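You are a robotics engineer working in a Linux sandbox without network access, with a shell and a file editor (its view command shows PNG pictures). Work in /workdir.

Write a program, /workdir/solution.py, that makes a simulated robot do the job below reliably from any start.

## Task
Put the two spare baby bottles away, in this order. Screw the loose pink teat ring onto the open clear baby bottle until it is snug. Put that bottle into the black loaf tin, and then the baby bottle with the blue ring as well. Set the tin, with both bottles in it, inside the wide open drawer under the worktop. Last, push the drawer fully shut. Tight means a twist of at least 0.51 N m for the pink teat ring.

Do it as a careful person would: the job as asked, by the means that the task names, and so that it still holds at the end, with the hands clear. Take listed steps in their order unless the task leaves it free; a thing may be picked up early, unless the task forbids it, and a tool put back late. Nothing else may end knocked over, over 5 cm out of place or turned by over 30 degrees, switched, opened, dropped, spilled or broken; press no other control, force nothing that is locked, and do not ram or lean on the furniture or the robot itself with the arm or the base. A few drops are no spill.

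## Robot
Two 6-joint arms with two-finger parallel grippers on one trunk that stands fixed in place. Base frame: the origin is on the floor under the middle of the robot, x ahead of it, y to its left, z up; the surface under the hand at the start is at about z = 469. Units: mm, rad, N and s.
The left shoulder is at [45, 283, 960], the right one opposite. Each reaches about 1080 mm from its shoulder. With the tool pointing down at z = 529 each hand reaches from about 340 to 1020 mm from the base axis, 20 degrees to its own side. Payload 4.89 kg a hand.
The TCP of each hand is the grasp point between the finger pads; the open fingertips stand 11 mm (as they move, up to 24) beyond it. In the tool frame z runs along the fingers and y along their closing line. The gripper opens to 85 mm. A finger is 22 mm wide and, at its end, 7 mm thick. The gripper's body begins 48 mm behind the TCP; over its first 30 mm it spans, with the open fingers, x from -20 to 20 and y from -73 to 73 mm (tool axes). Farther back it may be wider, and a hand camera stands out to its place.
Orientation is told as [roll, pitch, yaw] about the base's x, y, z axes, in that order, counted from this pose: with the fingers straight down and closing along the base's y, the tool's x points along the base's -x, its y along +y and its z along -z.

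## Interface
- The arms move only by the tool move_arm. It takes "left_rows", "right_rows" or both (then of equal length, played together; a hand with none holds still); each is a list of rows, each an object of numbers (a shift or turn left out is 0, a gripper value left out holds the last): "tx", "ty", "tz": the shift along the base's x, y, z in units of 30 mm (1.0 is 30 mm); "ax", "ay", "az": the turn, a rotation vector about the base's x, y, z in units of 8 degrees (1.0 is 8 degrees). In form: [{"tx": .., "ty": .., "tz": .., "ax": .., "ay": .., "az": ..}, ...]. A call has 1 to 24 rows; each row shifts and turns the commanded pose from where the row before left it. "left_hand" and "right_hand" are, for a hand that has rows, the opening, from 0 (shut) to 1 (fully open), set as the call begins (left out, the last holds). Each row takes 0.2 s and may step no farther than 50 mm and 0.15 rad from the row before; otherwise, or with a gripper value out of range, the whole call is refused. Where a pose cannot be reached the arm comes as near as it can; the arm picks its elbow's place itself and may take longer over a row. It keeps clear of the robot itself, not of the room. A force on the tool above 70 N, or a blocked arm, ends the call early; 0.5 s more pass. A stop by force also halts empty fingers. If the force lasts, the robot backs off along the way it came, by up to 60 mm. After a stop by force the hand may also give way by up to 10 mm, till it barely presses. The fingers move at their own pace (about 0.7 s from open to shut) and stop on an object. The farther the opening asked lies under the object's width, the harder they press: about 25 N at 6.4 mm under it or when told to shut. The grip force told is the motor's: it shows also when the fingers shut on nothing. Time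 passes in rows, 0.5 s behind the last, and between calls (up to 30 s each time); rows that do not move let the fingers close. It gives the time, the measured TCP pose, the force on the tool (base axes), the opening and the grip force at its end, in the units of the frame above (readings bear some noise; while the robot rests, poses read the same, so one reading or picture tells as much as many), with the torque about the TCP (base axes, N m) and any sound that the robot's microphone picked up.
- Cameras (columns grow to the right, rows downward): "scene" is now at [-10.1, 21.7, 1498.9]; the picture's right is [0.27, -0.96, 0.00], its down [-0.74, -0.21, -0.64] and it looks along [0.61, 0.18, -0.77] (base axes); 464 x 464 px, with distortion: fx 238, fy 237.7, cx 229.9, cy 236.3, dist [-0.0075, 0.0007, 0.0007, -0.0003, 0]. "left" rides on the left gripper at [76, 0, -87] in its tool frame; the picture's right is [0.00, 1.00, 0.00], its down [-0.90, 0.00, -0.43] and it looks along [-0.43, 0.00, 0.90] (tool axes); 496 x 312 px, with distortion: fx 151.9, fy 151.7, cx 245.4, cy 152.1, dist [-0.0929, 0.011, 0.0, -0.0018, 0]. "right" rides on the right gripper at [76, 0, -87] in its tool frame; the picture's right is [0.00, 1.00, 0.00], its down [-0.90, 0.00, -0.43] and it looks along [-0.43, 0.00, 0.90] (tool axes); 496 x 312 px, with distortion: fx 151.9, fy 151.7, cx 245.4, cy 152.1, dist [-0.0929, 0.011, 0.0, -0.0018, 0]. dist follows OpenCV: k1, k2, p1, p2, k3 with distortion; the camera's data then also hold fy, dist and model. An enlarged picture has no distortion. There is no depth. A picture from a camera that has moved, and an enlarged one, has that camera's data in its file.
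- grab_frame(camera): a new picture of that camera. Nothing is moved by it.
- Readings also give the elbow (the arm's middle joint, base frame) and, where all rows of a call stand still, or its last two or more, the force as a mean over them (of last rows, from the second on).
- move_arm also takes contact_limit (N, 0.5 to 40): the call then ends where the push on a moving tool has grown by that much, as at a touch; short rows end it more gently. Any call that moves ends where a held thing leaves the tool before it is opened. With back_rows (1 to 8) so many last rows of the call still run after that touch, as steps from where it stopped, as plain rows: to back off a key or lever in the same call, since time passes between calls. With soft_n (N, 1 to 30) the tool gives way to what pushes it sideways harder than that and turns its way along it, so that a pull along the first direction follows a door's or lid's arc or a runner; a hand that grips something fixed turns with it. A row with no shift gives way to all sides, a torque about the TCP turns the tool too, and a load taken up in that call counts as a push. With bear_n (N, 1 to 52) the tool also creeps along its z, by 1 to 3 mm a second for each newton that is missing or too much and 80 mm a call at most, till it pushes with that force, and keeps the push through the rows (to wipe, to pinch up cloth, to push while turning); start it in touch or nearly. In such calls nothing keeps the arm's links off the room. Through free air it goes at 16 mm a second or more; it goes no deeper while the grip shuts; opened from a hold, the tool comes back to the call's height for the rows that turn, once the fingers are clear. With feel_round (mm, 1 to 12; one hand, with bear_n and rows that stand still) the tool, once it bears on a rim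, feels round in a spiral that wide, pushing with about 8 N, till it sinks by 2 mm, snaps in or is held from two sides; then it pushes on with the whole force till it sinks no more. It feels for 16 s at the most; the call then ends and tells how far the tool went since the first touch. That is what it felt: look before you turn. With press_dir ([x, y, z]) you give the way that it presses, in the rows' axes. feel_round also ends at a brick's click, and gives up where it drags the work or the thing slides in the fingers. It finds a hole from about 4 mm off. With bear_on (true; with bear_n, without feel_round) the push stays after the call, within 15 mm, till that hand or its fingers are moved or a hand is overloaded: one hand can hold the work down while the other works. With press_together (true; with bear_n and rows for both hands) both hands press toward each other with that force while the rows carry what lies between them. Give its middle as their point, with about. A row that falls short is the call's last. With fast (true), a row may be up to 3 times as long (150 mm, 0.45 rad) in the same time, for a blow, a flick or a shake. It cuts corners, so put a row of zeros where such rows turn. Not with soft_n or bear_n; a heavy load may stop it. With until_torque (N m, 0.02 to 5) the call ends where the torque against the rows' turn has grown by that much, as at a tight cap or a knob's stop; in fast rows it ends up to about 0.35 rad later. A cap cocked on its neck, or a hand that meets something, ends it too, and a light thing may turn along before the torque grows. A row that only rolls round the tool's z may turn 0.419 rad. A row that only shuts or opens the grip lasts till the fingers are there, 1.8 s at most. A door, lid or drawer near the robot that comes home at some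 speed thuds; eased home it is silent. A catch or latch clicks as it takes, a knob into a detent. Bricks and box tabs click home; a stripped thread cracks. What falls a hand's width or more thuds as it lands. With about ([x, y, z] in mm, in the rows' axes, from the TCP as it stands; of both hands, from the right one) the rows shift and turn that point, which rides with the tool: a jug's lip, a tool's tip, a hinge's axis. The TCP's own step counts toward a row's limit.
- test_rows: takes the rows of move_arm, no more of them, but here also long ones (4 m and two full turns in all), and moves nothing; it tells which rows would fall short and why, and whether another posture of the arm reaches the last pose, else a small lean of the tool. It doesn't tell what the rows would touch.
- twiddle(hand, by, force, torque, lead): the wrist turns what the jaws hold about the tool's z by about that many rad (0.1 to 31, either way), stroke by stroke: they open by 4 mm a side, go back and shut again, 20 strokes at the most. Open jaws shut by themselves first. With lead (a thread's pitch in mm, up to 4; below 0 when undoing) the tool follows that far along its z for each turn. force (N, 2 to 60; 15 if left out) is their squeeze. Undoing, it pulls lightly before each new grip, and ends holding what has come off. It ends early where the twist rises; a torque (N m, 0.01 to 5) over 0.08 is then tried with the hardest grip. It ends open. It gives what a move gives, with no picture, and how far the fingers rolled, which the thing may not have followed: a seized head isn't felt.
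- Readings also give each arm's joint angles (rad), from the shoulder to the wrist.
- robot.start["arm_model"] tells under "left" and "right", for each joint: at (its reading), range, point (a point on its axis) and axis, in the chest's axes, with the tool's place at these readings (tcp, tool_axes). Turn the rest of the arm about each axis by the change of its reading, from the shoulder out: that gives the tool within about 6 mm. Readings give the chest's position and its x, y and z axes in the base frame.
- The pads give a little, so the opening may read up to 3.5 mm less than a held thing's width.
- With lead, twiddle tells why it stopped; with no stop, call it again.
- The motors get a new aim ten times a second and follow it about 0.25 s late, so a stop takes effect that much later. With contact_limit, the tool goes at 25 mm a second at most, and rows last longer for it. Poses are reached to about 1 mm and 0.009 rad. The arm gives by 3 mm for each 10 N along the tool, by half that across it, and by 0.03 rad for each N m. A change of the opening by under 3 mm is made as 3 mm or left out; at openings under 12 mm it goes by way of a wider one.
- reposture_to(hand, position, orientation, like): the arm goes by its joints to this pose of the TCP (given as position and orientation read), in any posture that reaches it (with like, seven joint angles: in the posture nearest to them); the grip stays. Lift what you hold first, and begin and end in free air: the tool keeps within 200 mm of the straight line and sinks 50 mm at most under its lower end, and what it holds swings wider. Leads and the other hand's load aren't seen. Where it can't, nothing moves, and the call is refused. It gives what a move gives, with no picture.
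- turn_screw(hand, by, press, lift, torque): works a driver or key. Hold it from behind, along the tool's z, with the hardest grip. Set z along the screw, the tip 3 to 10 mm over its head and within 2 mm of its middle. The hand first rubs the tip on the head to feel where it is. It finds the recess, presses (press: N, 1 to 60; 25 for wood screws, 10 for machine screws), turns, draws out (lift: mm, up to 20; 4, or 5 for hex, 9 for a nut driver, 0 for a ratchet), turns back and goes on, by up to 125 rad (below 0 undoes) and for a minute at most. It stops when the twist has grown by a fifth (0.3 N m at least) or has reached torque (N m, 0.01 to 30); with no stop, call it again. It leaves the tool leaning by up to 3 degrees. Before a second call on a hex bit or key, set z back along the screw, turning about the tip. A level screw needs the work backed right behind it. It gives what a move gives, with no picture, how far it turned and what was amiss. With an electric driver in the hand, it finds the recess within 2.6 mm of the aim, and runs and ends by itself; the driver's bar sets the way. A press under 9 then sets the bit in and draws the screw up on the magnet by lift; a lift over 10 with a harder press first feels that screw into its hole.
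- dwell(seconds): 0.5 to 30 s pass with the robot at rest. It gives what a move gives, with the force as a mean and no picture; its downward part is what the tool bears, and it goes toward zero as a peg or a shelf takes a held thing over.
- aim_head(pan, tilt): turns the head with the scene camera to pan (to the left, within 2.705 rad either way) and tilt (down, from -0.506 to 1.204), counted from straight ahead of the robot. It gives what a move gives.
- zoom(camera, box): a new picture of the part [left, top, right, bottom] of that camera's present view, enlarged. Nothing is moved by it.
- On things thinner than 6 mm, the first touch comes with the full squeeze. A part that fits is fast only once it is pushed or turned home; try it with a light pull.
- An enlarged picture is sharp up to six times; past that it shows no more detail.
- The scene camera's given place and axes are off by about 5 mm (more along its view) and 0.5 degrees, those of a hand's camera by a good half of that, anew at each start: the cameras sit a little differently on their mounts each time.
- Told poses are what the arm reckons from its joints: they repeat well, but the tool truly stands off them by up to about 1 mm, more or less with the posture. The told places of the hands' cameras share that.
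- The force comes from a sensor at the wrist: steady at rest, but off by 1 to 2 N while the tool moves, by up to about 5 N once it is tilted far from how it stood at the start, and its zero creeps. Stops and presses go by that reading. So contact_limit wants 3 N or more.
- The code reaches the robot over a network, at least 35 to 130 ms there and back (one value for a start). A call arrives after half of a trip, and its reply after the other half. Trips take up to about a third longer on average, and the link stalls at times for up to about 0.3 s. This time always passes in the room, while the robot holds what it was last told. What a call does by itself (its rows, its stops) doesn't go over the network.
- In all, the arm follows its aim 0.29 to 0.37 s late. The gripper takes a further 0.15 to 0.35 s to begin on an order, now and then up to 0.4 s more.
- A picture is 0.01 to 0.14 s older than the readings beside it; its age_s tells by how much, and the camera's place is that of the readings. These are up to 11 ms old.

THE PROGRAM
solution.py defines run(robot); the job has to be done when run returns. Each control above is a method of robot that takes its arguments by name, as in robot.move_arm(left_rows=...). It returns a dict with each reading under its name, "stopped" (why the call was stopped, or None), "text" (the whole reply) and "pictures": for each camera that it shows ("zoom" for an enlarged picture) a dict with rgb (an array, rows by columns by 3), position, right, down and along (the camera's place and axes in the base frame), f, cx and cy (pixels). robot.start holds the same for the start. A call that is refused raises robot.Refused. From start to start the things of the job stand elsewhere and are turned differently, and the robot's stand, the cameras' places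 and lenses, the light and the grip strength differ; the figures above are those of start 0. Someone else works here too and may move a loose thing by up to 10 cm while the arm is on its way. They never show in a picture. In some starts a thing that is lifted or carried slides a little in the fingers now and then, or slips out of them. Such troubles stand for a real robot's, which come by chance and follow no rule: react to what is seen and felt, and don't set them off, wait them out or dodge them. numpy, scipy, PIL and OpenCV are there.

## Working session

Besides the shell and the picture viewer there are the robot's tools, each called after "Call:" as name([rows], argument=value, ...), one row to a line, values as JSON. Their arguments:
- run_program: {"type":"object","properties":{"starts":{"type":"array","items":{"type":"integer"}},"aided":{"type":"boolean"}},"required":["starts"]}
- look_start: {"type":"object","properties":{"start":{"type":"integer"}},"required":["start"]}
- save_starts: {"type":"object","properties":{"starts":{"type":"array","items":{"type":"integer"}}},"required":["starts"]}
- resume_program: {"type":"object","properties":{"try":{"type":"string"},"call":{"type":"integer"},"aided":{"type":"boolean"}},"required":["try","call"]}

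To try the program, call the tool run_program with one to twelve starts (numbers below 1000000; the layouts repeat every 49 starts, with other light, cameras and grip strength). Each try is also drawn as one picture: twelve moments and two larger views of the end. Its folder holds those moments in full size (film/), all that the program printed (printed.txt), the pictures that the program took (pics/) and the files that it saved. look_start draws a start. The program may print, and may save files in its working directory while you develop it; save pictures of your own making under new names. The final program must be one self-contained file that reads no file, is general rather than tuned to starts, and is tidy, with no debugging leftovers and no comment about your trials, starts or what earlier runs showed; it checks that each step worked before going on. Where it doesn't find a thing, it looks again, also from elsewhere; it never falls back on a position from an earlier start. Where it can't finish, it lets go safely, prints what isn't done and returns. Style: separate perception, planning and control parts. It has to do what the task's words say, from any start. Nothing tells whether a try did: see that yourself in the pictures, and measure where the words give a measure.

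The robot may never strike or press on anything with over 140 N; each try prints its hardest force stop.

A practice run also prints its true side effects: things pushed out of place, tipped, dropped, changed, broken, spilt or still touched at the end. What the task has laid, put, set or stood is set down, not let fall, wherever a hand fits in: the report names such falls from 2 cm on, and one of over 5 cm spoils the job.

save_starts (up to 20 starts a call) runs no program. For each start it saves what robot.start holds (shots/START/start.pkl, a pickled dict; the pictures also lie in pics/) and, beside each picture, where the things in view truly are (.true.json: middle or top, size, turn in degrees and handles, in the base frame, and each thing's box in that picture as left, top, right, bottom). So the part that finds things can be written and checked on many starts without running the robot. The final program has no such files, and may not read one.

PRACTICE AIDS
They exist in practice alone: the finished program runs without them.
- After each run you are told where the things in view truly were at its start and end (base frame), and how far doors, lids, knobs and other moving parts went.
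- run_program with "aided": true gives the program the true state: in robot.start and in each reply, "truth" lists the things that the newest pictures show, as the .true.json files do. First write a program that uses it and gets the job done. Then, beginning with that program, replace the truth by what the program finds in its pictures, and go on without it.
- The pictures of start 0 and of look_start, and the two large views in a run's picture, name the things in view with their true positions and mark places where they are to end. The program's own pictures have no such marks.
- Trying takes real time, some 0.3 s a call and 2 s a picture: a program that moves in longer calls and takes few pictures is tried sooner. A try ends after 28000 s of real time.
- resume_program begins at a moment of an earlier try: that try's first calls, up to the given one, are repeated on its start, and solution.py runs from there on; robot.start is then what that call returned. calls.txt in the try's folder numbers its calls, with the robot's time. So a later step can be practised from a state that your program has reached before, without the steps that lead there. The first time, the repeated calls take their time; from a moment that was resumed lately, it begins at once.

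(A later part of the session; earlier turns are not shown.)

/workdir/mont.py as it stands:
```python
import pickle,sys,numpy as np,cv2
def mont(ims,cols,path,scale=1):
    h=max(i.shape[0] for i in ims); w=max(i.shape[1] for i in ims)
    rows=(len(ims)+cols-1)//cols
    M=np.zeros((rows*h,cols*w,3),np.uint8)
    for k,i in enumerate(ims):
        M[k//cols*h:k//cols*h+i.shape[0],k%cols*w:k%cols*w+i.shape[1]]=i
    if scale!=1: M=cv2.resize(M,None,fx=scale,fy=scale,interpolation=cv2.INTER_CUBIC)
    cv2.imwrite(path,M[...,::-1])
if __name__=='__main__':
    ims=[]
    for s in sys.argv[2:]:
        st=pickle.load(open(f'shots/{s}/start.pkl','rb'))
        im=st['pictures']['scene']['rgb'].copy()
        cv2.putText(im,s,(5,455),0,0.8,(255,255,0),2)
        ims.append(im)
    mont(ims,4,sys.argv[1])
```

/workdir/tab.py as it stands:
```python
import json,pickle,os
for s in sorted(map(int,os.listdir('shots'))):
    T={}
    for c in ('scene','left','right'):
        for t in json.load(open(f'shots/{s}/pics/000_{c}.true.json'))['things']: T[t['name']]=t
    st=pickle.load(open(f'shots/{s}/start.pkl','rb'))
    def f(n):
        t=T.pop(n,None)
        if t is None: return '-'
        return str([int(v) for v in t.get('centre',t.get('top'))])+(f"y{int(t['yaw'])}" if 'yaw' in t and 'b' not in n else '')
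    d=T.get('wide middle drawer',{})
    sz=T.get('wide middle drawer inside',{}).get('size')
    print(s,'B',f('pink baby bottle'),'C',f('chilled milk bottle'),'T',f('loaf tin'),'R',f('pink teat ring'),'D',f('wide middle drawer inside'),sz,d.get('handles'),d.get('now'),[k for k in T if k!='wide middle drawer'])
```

View /workdir/view/m1.png

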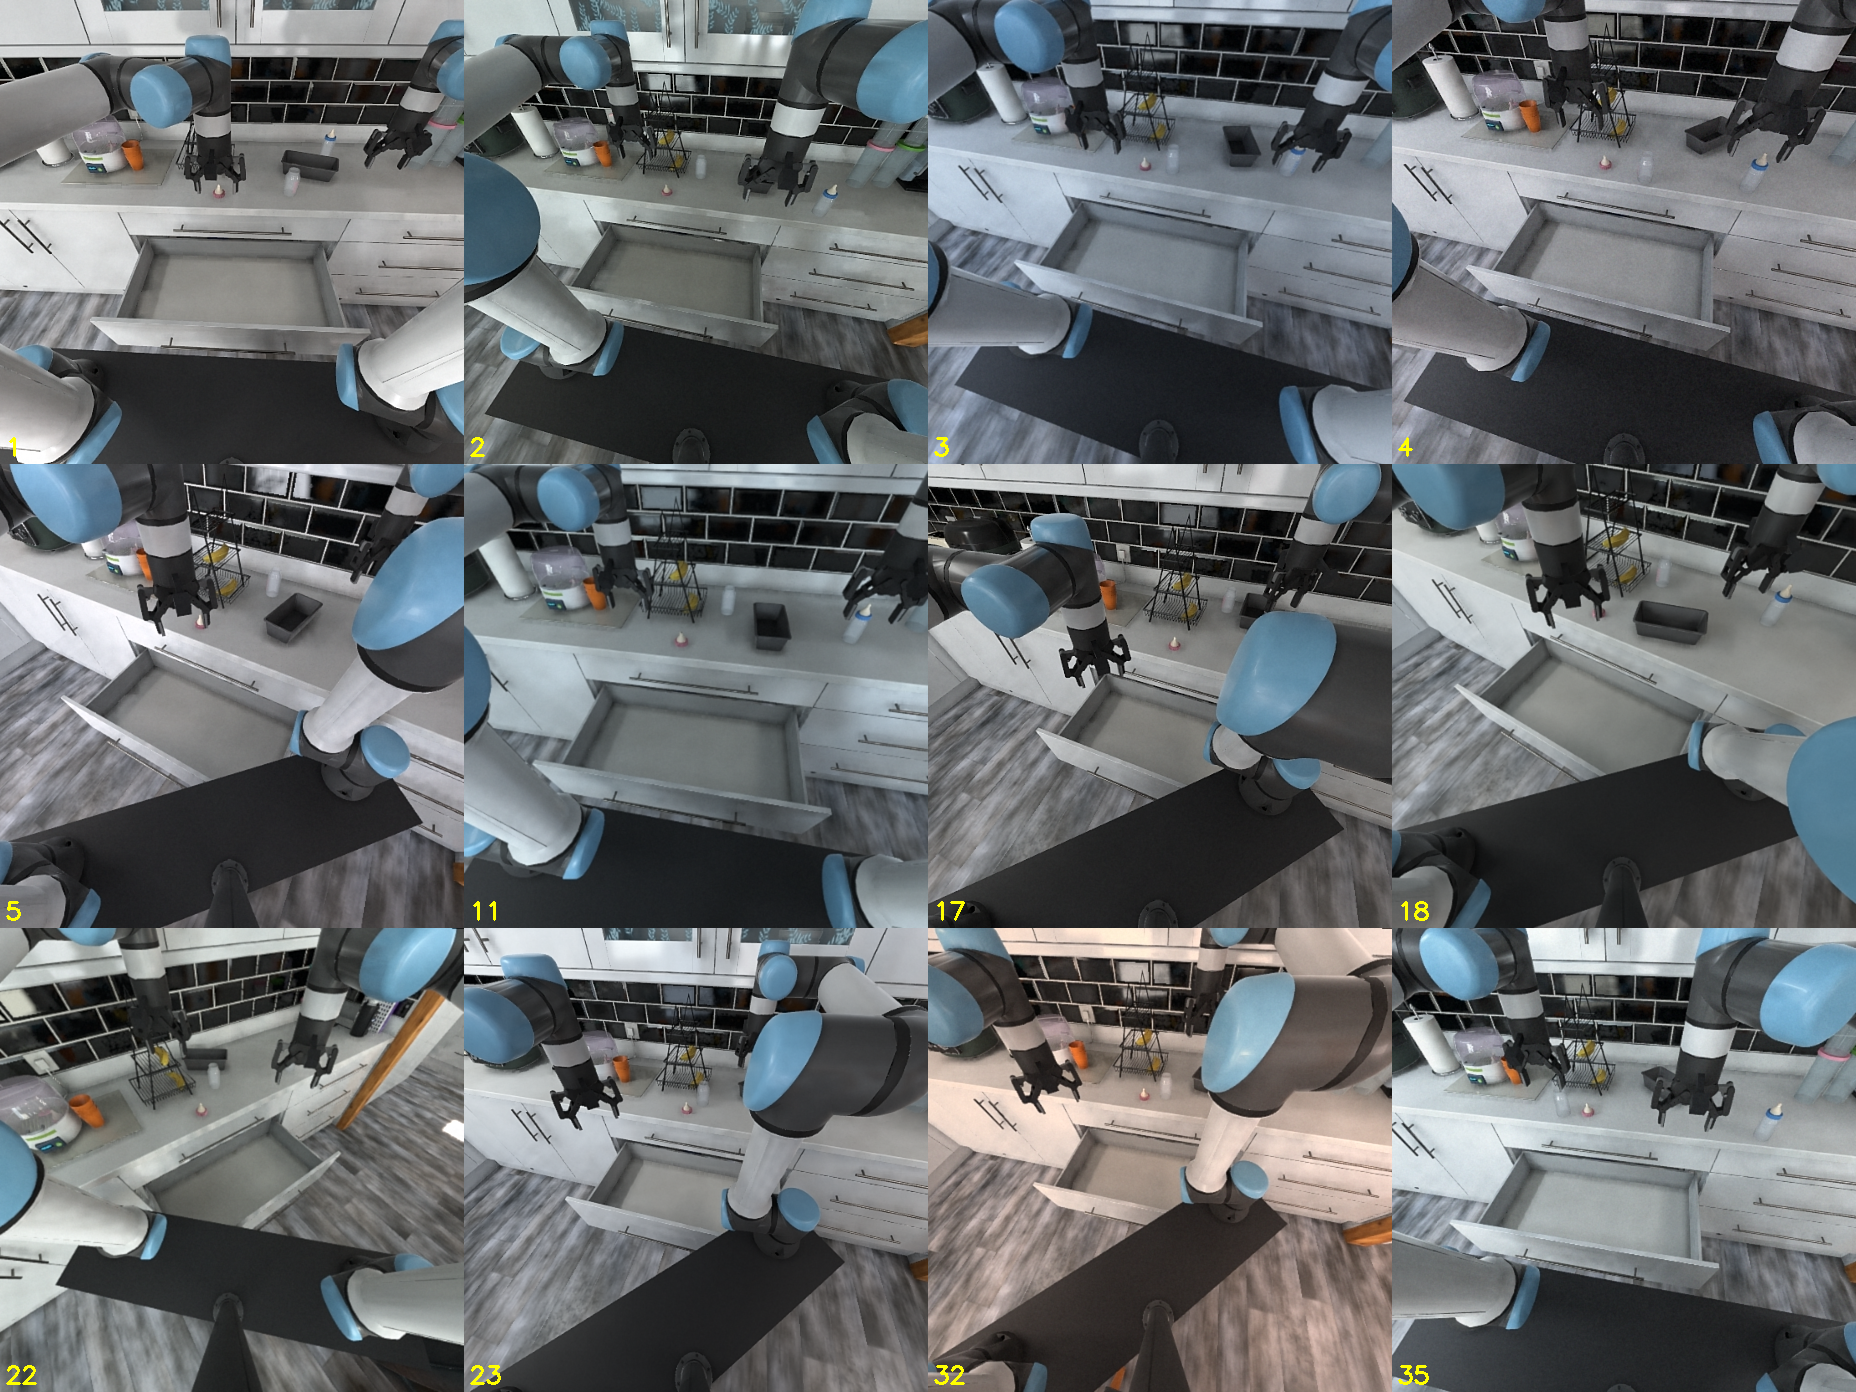

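```bash
cd /workdir
cat > solution.py <<'E'
import numpy as np, time, pickle
def proj(p,P):
    d=np.array(P,float)-p['position']
    return p['cx']+p['f']*(d@p['right'])/(d@p['along']), p['cy']+p['f']*(d@p['down'])/(d@p['along'])
def run(robot):
    s=robot.start
    print(s['truth'])
    t=time.time()
    r=robot.move_arm(left_rows=[{'ty':1.5,'tx':-0.3}]*8,right_rows=[{'ty':-1.5,'tx':-0.3}]*8)
    print(time.time()-t,r.keys(),r['text'],r['pictures'].keys())
    t=time.time()
    r=robot.aim_head(pan=0.0,tilt=0.7)
    print(time.time()-t,r.keys(),r['text'],r['pictures'].keys())
    p=r['pictures']['scene']
    T={t['name']:t for t in (s['truth']['things'] if isinstance(s['truth'],dict) else s['truth'])}
    for n,h in (('pink baby bottle',39),('chilled milk bottle',39),('pink teat ring',39),('loaf tin',50),('wide middle drawer',110)):
        u,v=proj(p,T[n]['centre'])
        t=time.time()
        z=robot.zoom(camera='scene',box=[int(u-h),int(v-h),int(u+h),int(v+h)])
        print(time.time()-t,z['text'],{k:(v if k!='rgb' else v.shape) for k,v in z['pictures']['zoom'].items()})
    z=robot.zoom(camera='left',box=[150,150,350,312])
    print(z['text'],{k:(v if k!='rgb' else v.shape) for k,v in z['pictures']['zoom'].items()})
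    z=robot.grab_frame(camera='left')
    print(z['text'],z.keys())
    print(robot.test_rows(left_rows=[{'tx':30,'ty':-10}])['text'])
    print(robot.test_rows(left_rows=[{'tx':3,'ty':-1}]))
    print([m for m in dir(robot) if not m.startswith('_')])
E
```

```text
(no output)
```

Call:
run_program(starts=[0], aided=true)

```text
start 0: the program crashed; ended at 4 s after 2 calls; force stops 0; side effects: none; picture: runs/004_start0/film.png
truly, at the start (base frame, mm): pink baby bottle middle [1039.0, 49.0, 966.0], turned -137.0 degrees; chilled milk bottle middle [969.0, -267.0, 966.0], turned -155.0 degrees; loaf tin middle [797.0, -118.0, 945.0], turned 87.0 degrees; wide middle drawer inside top [590.0, 180.0, 469.0], turned -90.0 degrees; wide middle drawer middle [523.0, 180.0, 519.0], slid to 420.0 (shut 0.0, open 420.0); pink teat ring middle [820.0, 240.0, 935.0], turned -90.0 degrees
truly, at the end (base frame, mm): pink baby bottle middle [1039.0, 49.0, 966.0], turned -137.0 degrees; chilled milk bottle middle [969.0, -267.0, 966.0], turned -155.0 degrees; loaf tin middle [797.0, -118.0, 945.0], turned 87.0 degrees; wide middle drawer inside top [590.0, 180.0, 469.0], turned -90.0 degrees; wide middle drawer middle [523.0, 180.0, 519.0], slid to 420.0 (shut 0.0, open 420.0)
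truly, parts that move: wide middle drawer slides from 0 (shut) to 420 (open) mm: 420 at the start, 420 to 420 on the way, 420 at the end
ol's z of", 'chest position', 'chest axes', 'head pan, tilt', 'truth', 'pictures']) clock: 2.3
left_position: [435.5, 596.2, 1224.3]
left_orientation: [-0.003, -0.001, 0.0]
left_wrist_force: [0.2, 0.2, 0.3]
left_moment: [-0.03, 0.0, -0.03]
left_opening: 85.3
left_finger_force: 0.0
left_joint angles: [-0.77, -0.211, 0.0, 1.548, 1.337, 1.567, -0.771]
left_elbow: [1.0, 352.9, 1376.1]
right_position: [452.6, -559.5, 1166.8]
right_orientation: [0.003, -0.004, -0.002]
right_wrist_force: [0.4, 0.4, -0.4]
right_moment: [-0.07, 0.06, 0.0]
right_opening: 85.3
right_finger_force: 0.0
right_joint angles: [-0.672, -0.229, 0.0, 1.71, 1.482, 1.566, -0.67]
right_elbow: [-11.0, -354.2, 1374.0]
left joints allow a turn about the tool's z of: [2.269, -3.84]
right joints allow a turn about the tool's z of: [3.665, -2.269]
chest position: [-0.1, -0.2, 960.1]
chest axes: [[1.0, 0.0, -0.0001], [0.0, 1.0, 0.0], [0.0001, 0.0, 1.0]]
head pan, tilt: [0.278, 0.88] dict_keys([])
2.5826408863067627 dict_keys(['stopped', 'text', 'clock', 'left_position', 'left_orientation', 'left_wrist_force', 'left_moment', 'left_opening', 'left_finger_force', 'left_joint angles', 'left_elbow', 'right_position', 'right_orientation', 'right_wrist_force', 'right_moment', 'right_opening', 'right_finger_force', 'right_joint angles', 'right_elbow', 'chest position', 'chest axes', 'head pan, tilt', 'truth', 'pictures']) clock: 3.5
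left_position: [436.0, 596.7, 1224.4]
left_orientation: [0.0, 0.001, 0.0]
left_wrist_force: [0.3, -0.1, 0.0]
left_moment: [0.01, 0.01, -0.02]
left_opening: 85.3
left_finger_force: 0.0
left_joint angles: [-0.768, -0.209, 0.0, 1.546, 1.337, 1.571, -0.768]
left_elbow: [2.0, 354.0, 1376.0]
right_position: [452.1, -559.7, 1166.8]
right_orientation: [0.0, -0.002, -0.002]
right_wrist_force: [-0.4, 0.2, -0.4]
right_moment: [-0.02, -0.06, 0.01]
right_opening: 85.3
right_finger_force: 0.1
right_joint angles: [-0.672, -0.23, 0.0, 1.712, 1.484, 1.569, -0.668]
right_elbow: [-11.9, -354.0, 1374.0]
chest position: [-0.1, -0.2, 960.1]
chest axes: [[1.0, 0.0, 0.0], [0.0, 1.0, 0.0], [0.0, 0.0, 1.0]]
head pan, tilt: [0.0, 0.7] dict_keys([])
Traceback (most recent call last):
  File "solution.py", line 14, in run
    p=r['pictures']['scene']
      ~~~~~~~~~~~~~^^^^^^^^^
KeyError: 'scene'
```

```bash
cd /workdir
cat runs/004_start0/printed.txt | head -3 | cut -c1-2500; ls -R runs/004_start0 | head -40
python3 - <<'E'
s=open('solution.py').read()
s=s.replace("    p=r['pictures']['scene']","    p=robot.grab_frame(camera='scene')['pictures']['scene']")
s=s.replace("    print(s['truth'])\n","").replace("print(time.time()-t,r.keys(),r['text'],r['pictures'].keys())","print(time.time()-t)")
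open('solution.py','w').write(s)
E
```

```text
[{'name': 'pink baby bottle', 'centre': [1039.0, 49.0, 966.0], 'size': [60.0, 60.0, 112.0], 'yaw': -137.0, 'tilt': 0, 'foot_top_z': [910.0, 1022.0]}, {'name': 'chilled milk bottle', 'centre': [969.0, -267.0, 966.0], 'size': [60.0, 60.0, 112.0], 'yaw': -155.0, 'tilt': 0, 'foot_top_z': [910.0, 1022.0]}, {'name': 'loaf tin', 'centre': [797.0, -118.0, 945.0], 'size': [250.0, 130.0, 70.0], 'yaw': 87.0, 'tilt': 0, 'foot_top_z': [910.0, 980.0]}, {'name': 'wide middle drawer inside', 'top': [590.0, 180.0, 469.0], 'size': [910.0, 448.0], 'yaw': -90.0}, {'name': 'wide middle drawer', 'centre': [523.0, 180.0, 519.0], 'handles': [[294.0, 180.0, 568.0]], 'moves': 'slides', 'axis': [-1.0, 0.0, 0.0], 'now': 420.0, 'shut_open': [0.0, 420.0]}, {'name': 'pink teat ring', 'centre': [820.0, 240.0, 935.0], 'size': [52.0, 51.0, 51.0], 'yaw': -90.0, 'tilt': 0, 'foot_top_z': [910.0, 961.0]}]
4.786585569381714 dict_keys(['stopped', 'text', 'clock', 'left_position', 'left_orientation', 'left_wrist_force', 'left_moment', 'left_opening', 'left_finger_force', 'left_joint angles', 'left_elbow', 'right_position', 'right_orientation', 'right_wrist_force', 'right_moment', 'right_opening', 'right_finger_force', 'right_joint angles', 'right_elbow', "left joints allow a turn about the tool's z of", "right joints allow a turn about the tool's z of", 'chest position', 'chest axes', 'head pan, tilt', 'truth', 'pictures']) clock: 2.3
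left_position: [435.5, 596.2, 1224.3]
runs/004_start0:
calls.txt
film
film.png
pics
printed.txt
solution.py

runs/004_start0/film:
00_0s.png
01_0s.png
02_0s.png
03_0s.png
04_0s.png
05_0s.png
06_4s.png
07_4s.png
08_4s.png
09_4s.png
10_4s.png
11_4s.png

runs/004_start0/pics:
000_left.json
000_left.png
000_right.json
000_right.png
000_scene.json
000_scene.png
```

Call:
run_program(starts=[0], aided=true)

```text
start 0: the program ran to its end; ended at 4 s after 12 calls; force stops 0; side effects: none; picture: runs/005_start0/film.png
truly, at the start (base frame, mm): pink baby bottle middle [1039.0, 49.0, 966.0], turned -137.0 degrees; chilled milk bottle middle [969.0, -267.0, 966.0], turned -155.0 degrees; loaf tin middle [797.0, -118.0, 945.0], turned 87.0 degrees; wide middle drawer inside top [590.0, 180.0, 469.0], turned -90.0 degrees; wide middle drawer middle [523.0, 180.0, 519.0], slid to 420.0 (shut 0.0, open 420.0); pink teat ring middle [820.0, 240.0, 935.0], turned -90.0 degrees
truly, at the end (base frame, mm): pink baby bottle middle [1039.0, 49.0, 966.0], turned -137.0 degrees; chilled milk bottle middle [969.0, -267.0, 966.0], turned -155.0 degrees; loaf tin middle [797.0, -118.0, 945.0], turned 87.0 degrees; wide middle drawer inside top [590.0, 180.0, 469.0], turned -90.0 degrees; wide middle drawer middle [523.0, 180.0, 519.0], slid to 420.0 (shut 0.0, open 420.0)
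truly, parts that move: wide middle drawer slides from 0 (shut) to 420 (open) mm: 420 at the start, 420 to 420 on the way, 420 at the end
, 'f': 1408.1, 'cx': -112.9, 'cy': 501.2, 'age_s': 0.029, 'rgb': (464, 464, 3)}
0.6303048133850098 5.93 times; it has an f, cx and cy of its own {'position': array([   1.6,   -0. , 1513.9]), 'right': array([ 5.e-04, -1.e+00,  0.e+00]), 'down': array([-6.437e-01, -3.000e-04, -7.653e-01]), 'along': array([ 7.653e-01,  4.000e-04, -6.437e-01]), 'f': 1411.2, 'cx': 575.6, 'cy': 352.9, 'age_s': 0.046, 'rgb': (464, 464, 3)}
0.5840394496917725 4.62 times; it has an f, cx and cy of its own {'position': array([   1.6,   -0. , 1513.9]), 'right': array([ 5.e-04, -1.e+00,  0.e+00]), 'down': array([-6.437e-01, -3.000e-04, -7.653e-01]), 'along': array([ 7.653e-01,  4.000e-04, -6.437e-01]), 'f': 1100.6, 'cx': 101.6, 'cy': 321.8, 'age_s': 0.019, 'rgb': (464, 464, 3)}
0.6312108039855957 2.09 times; it has an f, cx and cy of its own {'position': array([   1.6,   -0. , 1513.9]), 'right': array([ 5.e-04, -1.e+00,  0.e+00]), 'down': array([-6.437e-01, -3.000e-04, -7.653e-01]), 'along': array([ 7.653e-01,  4.000e-04, -6.437e-01]), 'f': 498.6, 'cx': 320.2, 'cy': 28.0, 'age_s': 0.036, 'rgb': (464, 464, 3)}
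1.63 times; it has an f, cx and cy of its own {'position': array([ 359.4,  596.4, 1311.7]), 'right': array([-2.e-04,  1.e+00,  2.e-04]), 'down': array([0.902 , 0.    , 0.4316]), 'along': array([ 4.316e-01,  3.000e-04, -9.020e-01]), 'f': 247.0, 'cx': 236.4, 'cy': 3.4, 'age_s': 0.02, 'rgb': (312, 496, 3)}
taken dict_keys(['stopped', 'text', 'taken', 'truth', 'pictures'])
left hand would fall short: row 1 (row 1: joint 3 at its end (1 is at the shoulder); short by 550.0 mm and 0.0 rad; no clear posture reaches the last pose from here)
{'stopped': None, 'text': 'every row is in reach', 'every row is in reach': '', 'truth': [{'name': 'pink baby bottle', 'centre': [1039.0, 49.0, 966.0], 'size': [60.0, 60.0, 112.0], 'yaw': -137.0, 'tilt': 0, 'foot_top_z': [910.0, 1022.0]}, {'name': 'chilled milk bottle', 'centre': [969.0, -267.0, 966.0], 'size': [60.0, 60.0, 112.0], 'yaw': -155.0, 'tilt': 0, 'foot_top_z': [910.0, 1022.0]}, {'name': 'loaf tin', 'centre': [797.0, -118.0, 945.0], 'size': [250.0, 130.0, 70.0], 'yaw': 87.0, 'tilt': 0, 'foot_top_z': [910.0, 980.0]}, {'name': 'wide middle drawer inside', 'top': [590.0, 180.0, 469.0], 'size': [910.0, 448.0], 'yaw': -90.0}, {'name': 'wide middle drawer', 'centre': [523.0, 180.0, 519.0], 'handles': [[294.0, 180.0, 568.0]], 'moves': 'slides', 'axis': [-1.0, 0.0, 0.0], 'now': 420.0, 'shut_open': [0.0, 420.0]}], 'pictures': {}}
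['Refused', 'start']
```

```bash
cd /workdir; ls runs/005_start0/pics; cat runs/005_start0/calls.txt; cat > mp.py <<'E'
import sys,cv2,os
from mont import mont
# usage: mp.py out cols scale files...
ims=[]
for f in sys.argv[4:]:
    im=cv2.imread(f)[...,::-1].copy()
    cv2.putText(im,os.path.basename(f)[:-4],(3,14),0,0.45,(255,255,0),1)
    ims.append(im)
mont(ims,int(sys.argv[2]),sys.argv[1],float(sys.argv[3]))
E
python3 mp.py view/a.png 3 1.2 $(ls runs/005_start0/pics/*.png | grep -v 000_ | head -6)
```

```text
000_left.json
000_left.png
000_right.json
000_right.png
000_scene.json
000_scene.png
003_scene.json
003_scene.png
004_zoom.json
004_zoom.png
005_zoom.json
005_zoom.png
006_zoom.json
006_zoom.png
007_zoom.json
007_zoom.png
008_zoom.json
008_zoom.png
009_zoom.json
009_zoom.png
010_left.json
010_left.png
1 2.3 s move_arm
2 3.5 s aim_head
3 3.6 s grab_frame
4 3.6 s zoom
5 3.7 s zoom
6 3.7 s zoom
7 3.8 s zoom
8 3.8 s zoom
9 3.9 s zoom
10 3.9 s grab_frame
11 4.0 s test_rows
12 4.0 s test_rows
```

View /workdir/view/a.png

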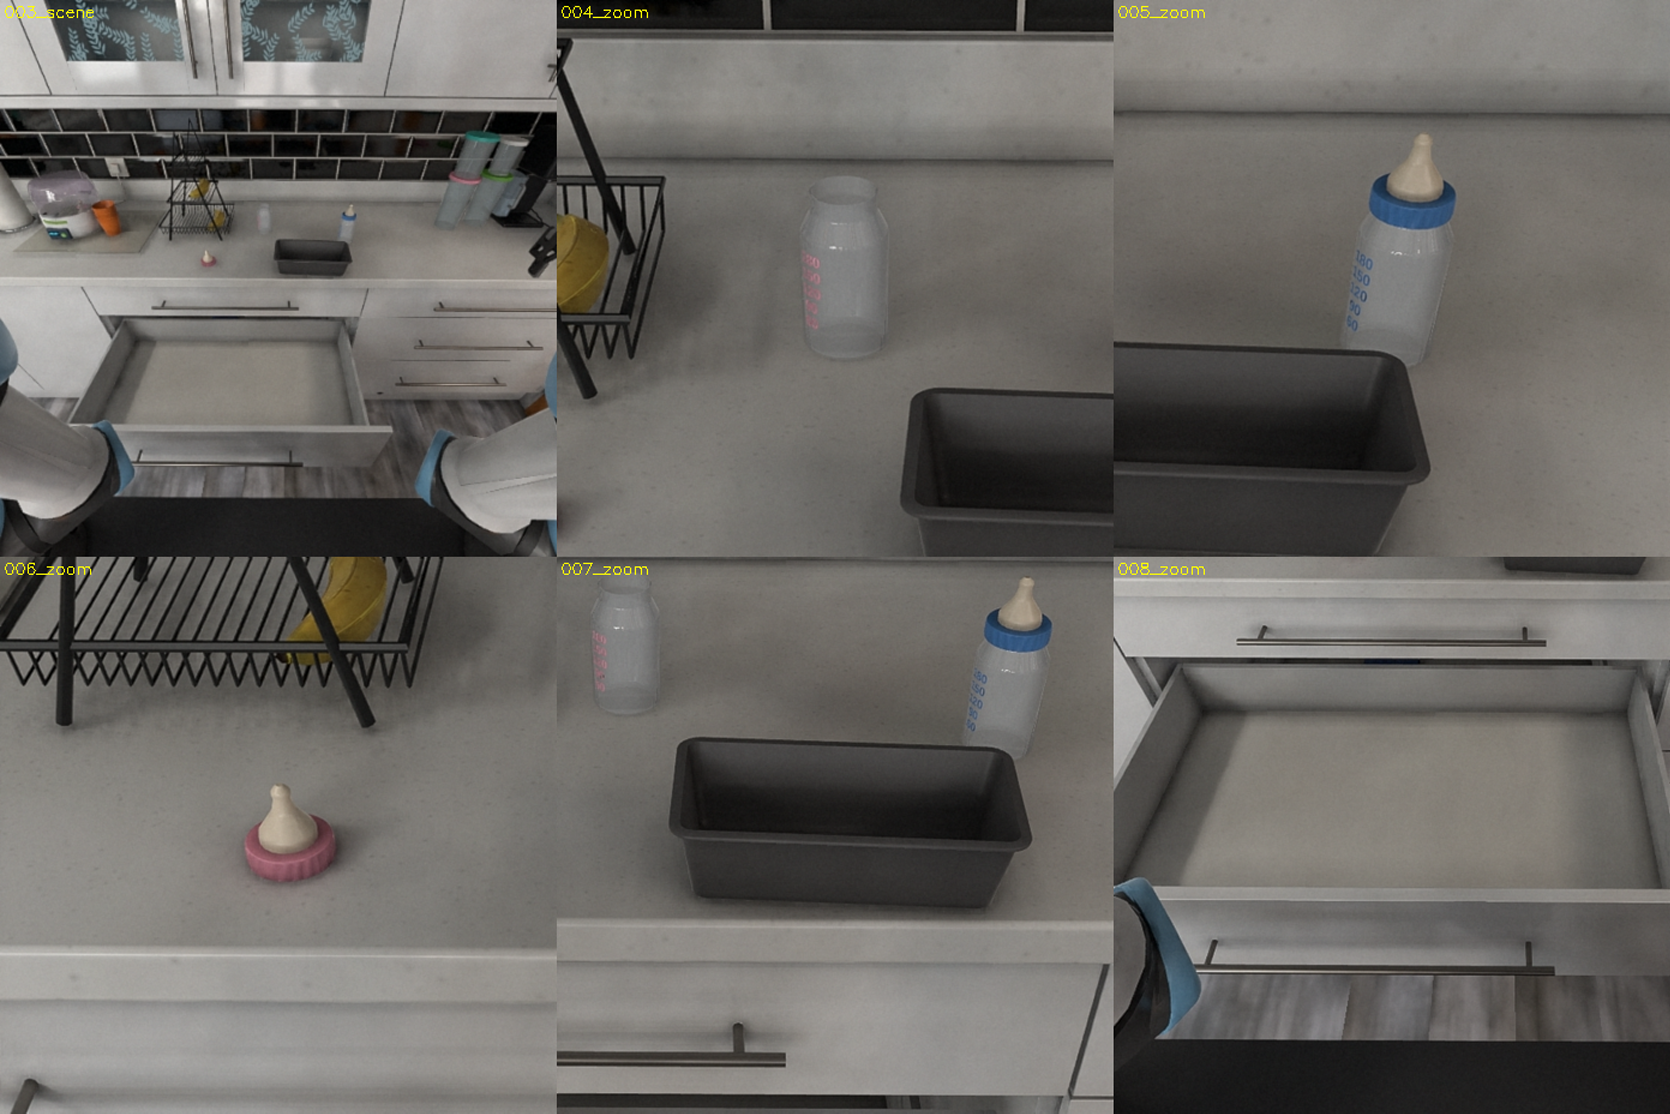

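View /workdir/runs/005_start0/film.png

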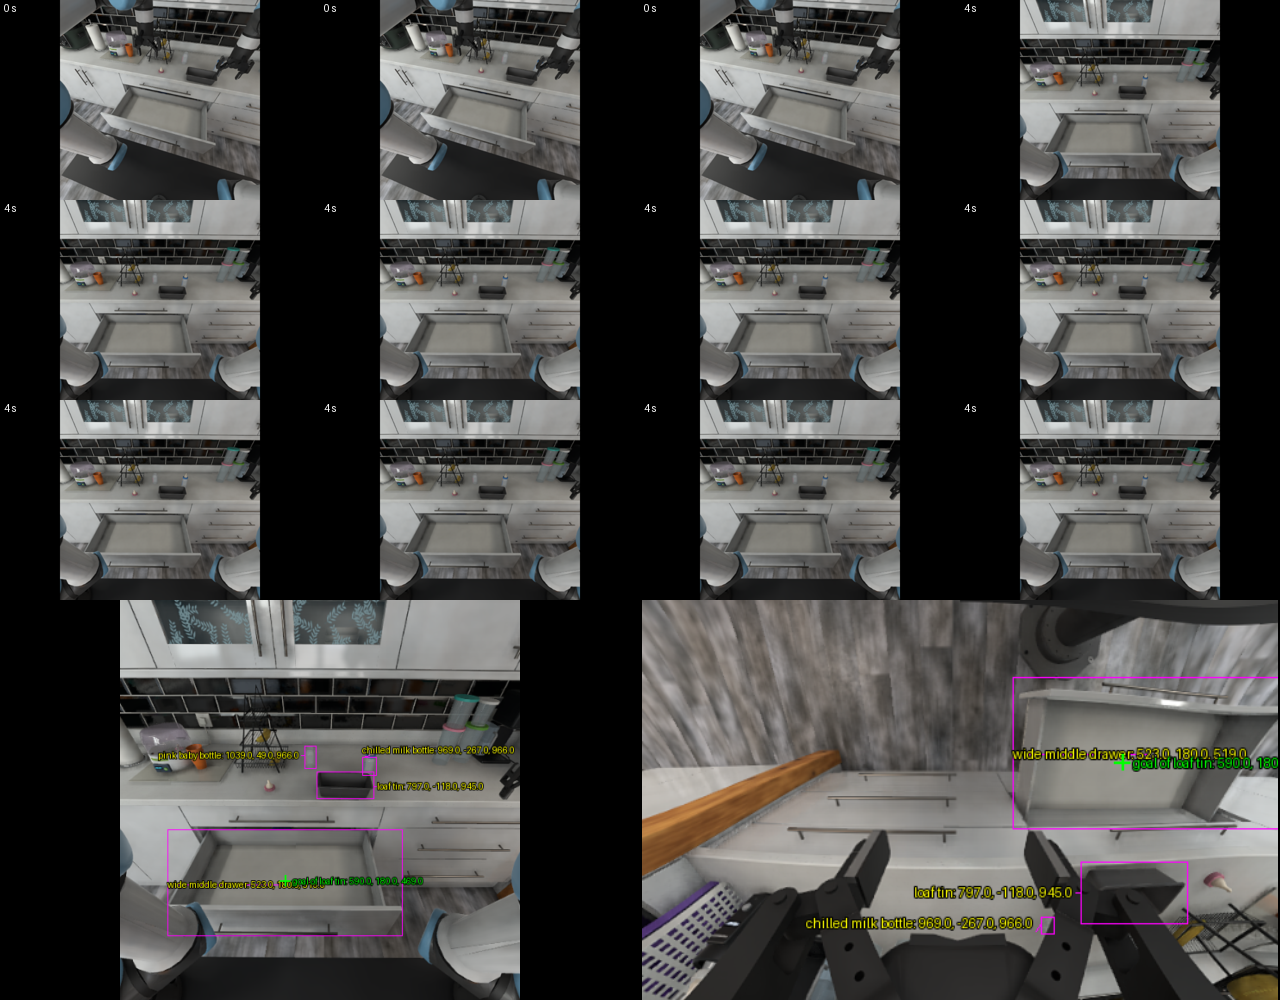

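```bash
cd /workdir; mkdir -p src; cat > src/x_lib.py <<'E'
import math, time, pickle
import numpy as np, cv2
from scipy.spatial.transform import Rotation as Rot
EX,EY,EZ=np.eye(3)
R0=np.diag([-1.,1.,-1.])
def rv(v): return Rot.from_rotvec(v).as_matrix()
def lg(R): return Rot.from_matrix(R).as_rotvec()
def rz(a): return rv([0,0,a])
def tool(az,pitch,flip=False):
    """az: heading of fingers, pitch below horizontal (rad)."""
    R=rz(az)@rv([0,-(math.pi/2-pitch),0])@R0
    return R@rz(math.pi) if flip else R
class X:
    def __init__(s,robot):
        s.r=robot; s.last=robot.start; s.cmd={}; s.T={}
        s.note(robot.start)
        for h in ('left','right'): s.sync(h)
    def note(s,r):
        for t in r.get('truth',[]): s.T[t['name']]=t
        if 'left_position' in r: s.last=r
        return r
    def pose(s,h):
        return np.array(s.last[h+'_position'],float), Rot.from_euler('xyz',s.last[h+'_orientation']).as_matrix()@R0
    def sync(s,h): s.cmd[h]=s.pose(h)
    def rows(s,h,p,R,step,rstep,n=None):
        p0,Ra=s.cmd[h]; d=np.array(p,float)-p0; w=lg(R@Ra.T)
        n=n or max(1,math.ceil(np.linalg.norm(d)/step),math.ceil(np.linalg.norm(w)/rstep))
        return n,d/n,w/n
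    def go(s,h,p=None,R=None,step=40,rstep=0.12,grip=None,still=0,**kw):
        p=s.cmd[h][0] if p is None else np.array(p,float); R=s.cmd[h][1] if R is None else R
        n,d,w=s.rows(h,p,R,step,rstep)
        row=dict(tx=d[0]/30,ty=d[1]/30,tz=d[2]/30,ax=w[0]/math.radians(8),ay=w[1]/math.radians(8),az=w[2]/math.radians(8))
        rows=[{k:float(v) for k,v in row.items()}]*n+[{'tx':0.0}]*still
        while rows:
            a={h+'_rows':rows[:24]}; rows=rows[24:]
            if grip is not None: a[h+'_hand']=grip
            r=s.note(s.r.move_arm(**a,**kw))
            if r['stopped']:
                print('STOP',h,r['stopped']); s.sync(h); return r
        s.cmd[h]=(p,R)
        if 'bear_n' in kw or 'soft_n' in kw: s.sync(h)
        return r
    def grip(s,h,g,**kw):
        return s.note(s.r.move_arm(**{h+'_rows':[{'tx':0.0}],h+'_hand':g},**kw))
    def rest(s,t=0.5): return s.note(s.r.dwell(seconds=t))
    def show(s,tag,h):
        r=s.last
        known=('clock','left_','right_','chest','head pan','left joints','right joints')
        extra=[l for l in r['text'].split('\n') if not l.startswith(known)]
        print(tag,'t',r['clock'],h,r[h+'_position'],r[h+'_orientation'],'F',r[h+'_wrist_force'],'M',r[h+'_moment'],'op',r[h+'_opening'],r[h+'_finger_force'],'q',r[h+'_joint angles'],extra)
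    def pic(s,c):
        return s.note(s.r.grab_frame(camera=c))['pictures'][c]
    def cam(s,c):
        if c=='scene': return s.scene
        p,R=s.pose(c); m=s.r.start['pictures'][c]
        return dict(position=p+R@[76.5,0,-87],right=R@[0,1,0],down=R@[-.902,0,-.4316],along=R@[-.4316,0,.902],f=m['f'],cx=m['cx'],cy=m['cy'],rgb=m['rgb'])
    def head(s,pan,tilt):
        s.note(s.r.aim_head(pan=pan,tilt=tilt)); s.scene=s.pic('scene')
    def zoom(s,c,P,half):
        m=s.cam(c); d=np.array(P,float)-m['position']; z=d@m['along']
        u=m['cx']+m['f']*(d@m['right'])/z; v=m['cy']+m['f']*(d@m['down'])/z
        H,W=m['rgb'].shape[:2]; hv=max(m['f']*half/z,H/12); hu=hv*W/H
        u=np.clip(u,hu,W-hu); v=np.clip(v,hv,H-hv)
        return s.note(s.r.zoom(camera=c,box=[int(u-hu),int(v-hv),int(u+hu),int(v+hv)]))['pictures']['zoom']
    def tr(s,n):
        t=s.T[n]; return np.array(t.get('centre',t.get('top')),float)
B,C,TIN,RING,DR='pink baby bottle','chilled milk bottle','loaf tin','pink teat ring','wide middle drawer inside'
E
cat > src/e1.py <<'E'
def run(robot):
    x=X(robot)
    x.go('right',[450,-560,1200])
    x.head(0.1,0.8)
    x.go('left',[560,100,1100],tool(math.pi/2,math.pi/2)); x.rest(); x.show('a','left')
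    x.zoom('scene',[560,100,1170],150)
    x.go('left',[560,100,1100],tool(0,math.pi/2)); x.rest(); x.show('a','left')
    x.zoom('scene',[560,100,1170],150)
    x.go('left',[620,180,1050]); x.rest(); x.show('a','left'); x.pic('left')
    x.go('left',[520,180,780]); x.rest(); x.show('a','left'); x.pic('left')
    x.zoom('left',[330,180,620],200);x.zoom('left',[760,180,700],200)
    x.go('left',[520,180,700],tool(0,math.radians(60))); x.rest(); x.show('a','left'); x.pic('left')
    x.zoom('left',[760,180,700],200)
    x.go('left',[560,180,1050],tool(0,math.radians(60)))
    x.go('left',[730,240,985],tool(0,math.radians(35))); x.rest(); x.show('a','left'); x.pic('left')
    x.zoom('left',x.tr(RING),40)
    x.zoom('left',x.tr(B),80)
    x.go('left',[600,300,1200],tool(0,math.radians(35))); x.rest(); x.show('a','left'); x.pic('left')
    x.go('left',[450,600,1200],tool(0,math.pi/2))
    x.head(0.0,0.45)
    x.zoom('scene',[1000,180,1100],500)
    x.zoom('scene',[1000,-500,1100],500)
    x.go('right',[700,-270,1070],tool(0,math.radians(35)))
    x.go('right',[860,-270,1030],tool(0,math.radians(35))); x.rest(); x.show('a','right'); x.pic('right')
    x.zoom('right',x.tr(C)+[0,0,30],100)
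    x.go('right',[600,-270,1100],tool(0,math.radians(90)))
    x.go('right',[830,-118,1060],tool(0,math.radians(90))); x.rest(); x.show('a','right'); x.pic('right')
    x.zoom('right',x.tr(TIN),100)
E
cat src/x_lib.py src/e1.py > solution.py
```

```text
(no output)
```

Call:
run_program(starts=[0], aided=true)

```text
start 0: the program crashed; ended at 19 s after 16 calls; force stops 0; side effects: none; picture: runs/006_start0/film.png
truly, at the start (base frame, mm): pink baby bottle middle [1039.0, 49.0, 966.0], turned -137.0 degrees; chilled milk bottle middle [969.0, -267.0, 966.0], turned -155.0 degrees; loaf tin middle [797.0, -118.0, 945.0], turned 87.0 degrees; wide middle drawer inside top [590.0, 180.0, 469.0], turned -90.0 degrees; wide middle drawer middle [523.0, 180.0, 519.0], slid to 420.0 (shut 0.0, open 420.0); pink teat ring middle [820.0, 240.0, 935.0], turned -90.0 degrees
truly, at the end (base frame, mm): pink baby bottle middle [1039.0, 49.0, 966.0], turned -137.0 degrees; chilled milk bottle middle [969.0, -267.0, 966.0], turned -155.0 degrees; loaf tin middle [797.0, -118.0, 945.0], turned 87.0 degrees; wide middle drawer inside top [590.0, 180.0, 469.0], turned -90.0 degrees; wide middle drawer middle [523.0, 180.0, 519.0], slid to 420.0 (shut 0.0, open 420.0); pink teat ring middle [820.0, 240.0, 935.0], turned -90.0 degrees; wide top drawer middle [960.0, 180.0, 764.0], slid to 0.0 (shut 0.0, open 420.0)
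truly, parts that move: wide middle drawer slides from 0 (shut) to 420 (open) mm: 420 at the start, 420 to 420 on the way, 420 at the end; wide top drawer slides from 0 (shut) to 420 (open) mm: 0 at the start, 0 to 0 on the way, 0 at the end
a t 8.5 left [559.7, 99.7, 1099.9] [0.004, 0.0, 1.569] F [0.2, 0.2, 0.5] M [-0.01, 0.02, 0.01] op 85.3 0.1 q [0.342, 0.209, 0.0, 1.447, 1.653, 1.569, 1.909] []
a t 13.1 left [559.7, 99.7, 1100.0] [0.002, 0.0, 0.001] F [-0.2, 0.5, 0.0] M [-0.09, -0.05, 0.0] op 85.3 0.0 q [0.342, 0.208, 0.0, 1.449, 1.656, 1.573, 0.344] []
a t 15.5 left [619.6, 180.0, 1049.4] [0.002, 0.0, 0.001] F [0.1, -0.5, 0.1] M [0.07, -0.01, 0.02] op 85.3 0.1 q [0.183, 0.262, 0.0, 1.511, 1.773, 1.573, 0.185] []
a t 18.9 left [519.8, 180.1, 779.1] [0.002, 0.0, 0.001] F [0.5, 0.4, 0.1] M [-0.06, 0.05, 0.01] op 85.3 0.1 q [0.22, 0.438, 0.0, 2.105, 2.541, 1.573, 0.222] []
Traceback (most recent call last):
  File "solution.py", line 78, in run
    x.zoom('left',[330,180,620],200);x.zoom('left',[760,180,700],200)
    ~~~~~~^^^^^^^^^^^^^^^^^^^^^^^^^^
  File "solution.py", line 64, in zoom
    return s.note(s.r.zoom(camera=c,box=[int(u-hu),int(v-hv),int(u+hu),int(v+hv)]))['pictures']['zoom']
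                  ~~~~~~~~^^^^^^^^^^^^^^^^^^^^^^^^^^^^^^^^^^^^^^^^^^^^^^^^^^^^^^^^
Refused: -62 is not a number from 0 to 496
```

```bash
cd /workdir; sed -i "s|hv=max(m\['f'\]\*half/z,H/12); hu|hv=min(max(m['f']*half/z,H/12),H/2.4); hu|" src/x_lib.py; cat src/x_lib.py src/e1.py > solution.py
```

```text
(no output)
```

Call:
run_program(starts=[0], aided=true)

```text
start 0: the program ran to its end; ended at 46 s after 45 calls; force stops 0; side effects: none; picture: runs/007_start0/film.png
truly, at the start (base frame, mm): pink baby bottle middle [1039.0, 49.0, 966.0], turned -137.0 degrees; chilled milk bottle middle [969.0, -267.0, 966.0], turned -155.0 degrees; loaf tin middle [797.0, -118.0, 945.0], turned 87.0 degrees; wide middle drawer inside top [590.0, 180.0, 469.0], turned -90.0 degrees; wide middle drawer middle [523.0, 180.0, 519.0], slid to 420.0 (shut 0.0, open 420.0); pink teat ring middle [820.0, 240.0, 935.0], turned -90.0 degrees
truly, at the end (base frame, mm): pink baby bottle middle [1039.0, 49.0, 966.0], turned -137.0 degrees; loaf tin top [797.0, -118.0, 914.0], turned 87.0 degrees; chilled milk bottle middle [969.0, -267.0, 966.0], turned -155.0 degrees; loaf tin middle [797.0, -118.0, 945.0], turned 87.0 degrees; wide middle drawer inside top [590.0, 180.0, 469.0], turned -90.0 degrees; wide middle drawer middle [523.0, 180.0, 519.0], slid to 420.0 (shut 0.0, open 420.0); blue teat ring middle [969.0, -267.0, 1037.0], turned -155.0 degrees; pink teat ring middle [820.0, 240.0, 935.0], turned -90.0 degrees; banana middle [1050.0, 238.0, 956.0]; wide top drawer middle [960.0, 180.0, 764.0], slid to 0.0 (shut 0.0, open 420.0)
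truly, parts that move: wide middle drawer slides from 0 (shut) to 420 (open) mm: 420 at the start, 420 to 420 on the way, 420 at the end; wide top drawer slides from 0 (shut) to 420 (open) mm: 0 at the start, 0 to 0 on the way, 0 at the end
a t 8.5 left [559.7, 99.7, 1099.9] [0.004, 0.0, 1.569] F [0.2, 0.2, 0.5] M [-0.01, 0.02, 0.01] op 85.3 0.1 q [0.342, 0.209, 0.0, 1.447, 1.653, 1.569, 1.909] []
a t 13.1 left [559.7, 99.7, 1100.0] [0.002, 0.0, 0.001] F [-0.2, 0.5, 0.0] M [-0.09, -0.05, 0.0] op 85.3 0.0 q [0.342, 0.208, 0.0, 1.449, 1.656, 1.573, 0.344] []
a t 15.5 left [619.6, 180.0, 1049.4] [0.002, 0.0, 0.001] F [0.1, -0.5, 0.1] M [0.07, -0.01, 0.02] op 85.3 0.1 q [0.183, 0.262, 0.0, 1.511, 1.773, 1.573, 0.185] []
a t 18.9 left [519.8, 180.1, 779.1] [0.002, 0.0, 0.001] F [0.5, 0.4, 0.1] M [-0.06, 0.05, 0.01] op 85.3 0.1 q [0.22, 0.438, 0.0, 2.105, 2.541, 1.573, 0.222] []
a t 21.8 left [519.3, 180.5, 699.1] [0.0, -0.525, 0.002] F [-2.5, 0.6, -0.5] M [-0.05, -0.36, -0.05] op 85.3 0.1 q [0.288, 0.815, 0.0, 2.339, 3.66, 1.714, 0.251] []
a t 27.4 left [729.1, 239.7, 984.0] [0.0, -0.963, 0.002] F [-4.8, 1.0, -0.4] M [-0.06, -0.44, -0.11] op 85.3 0.1 q [0.098, 0.442, 0.0, 2.019, 3.421, 1.653, 0.056] []
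a t 30.6 left [599.0, 299.9, 1198.9] [0.0, -0.963, 0.002] F [-4.6, 1.1, -0.6] M [-0.06, -0.45, -0.13] op 85.3 0.0 q [-0.04, -0.227, 0.0, 2.107, 2.841, 1.539, -0.023] []
a t 40.5 right [859.8, -269.4, 1030.2] [-0.002, -0.961, 0.0] F [-2.0, -2.5, -1.0] M [0.23, -0.17, 0.47] op 85.3 0.1 q [0.028, 0.574, 0.0, 1.625, 3.161, 1.595, 0.016] []
a t 46.3 right [830.6, -117.6, 1060.6] [0.0, 0.0, 0.001] F [-0.8, 0.0, -0.1] M [0.01, -0.11, 0.0] op 85.3 0.1 q [0.211, 0.899, 0.0, 0.471, 1.37, 1.571, 0.209] []
```

```bash
cd /workdir; ls runs/007_start0/pics/*.png | xargs -n1 basename | tr '\n' ' '; F=($(ls runs/007_start0/pics/*.png | grep -v 000_)); python3 mp.py view/a.png 3 1.2 ${F[@]:1:9};  python3 mp.py view/b.png 3 1.2 ${F[@]:10:12}
```

```text
000_left.png 000_right.png 000_scene.png 003_scene.png 006_zoom.png 010_zoom.png 013_left.png 017_left.png 018_zoom.png 019_zoom.png 022_left.png 023_zoom.png 028_left.png 029_zoom.png 030_zoom.png 034_left.png 038_scene.png 039_zoom.png 040_zoom.png 045_right.png 046_zoom.png 051_right.png 052_zoom.png 
```

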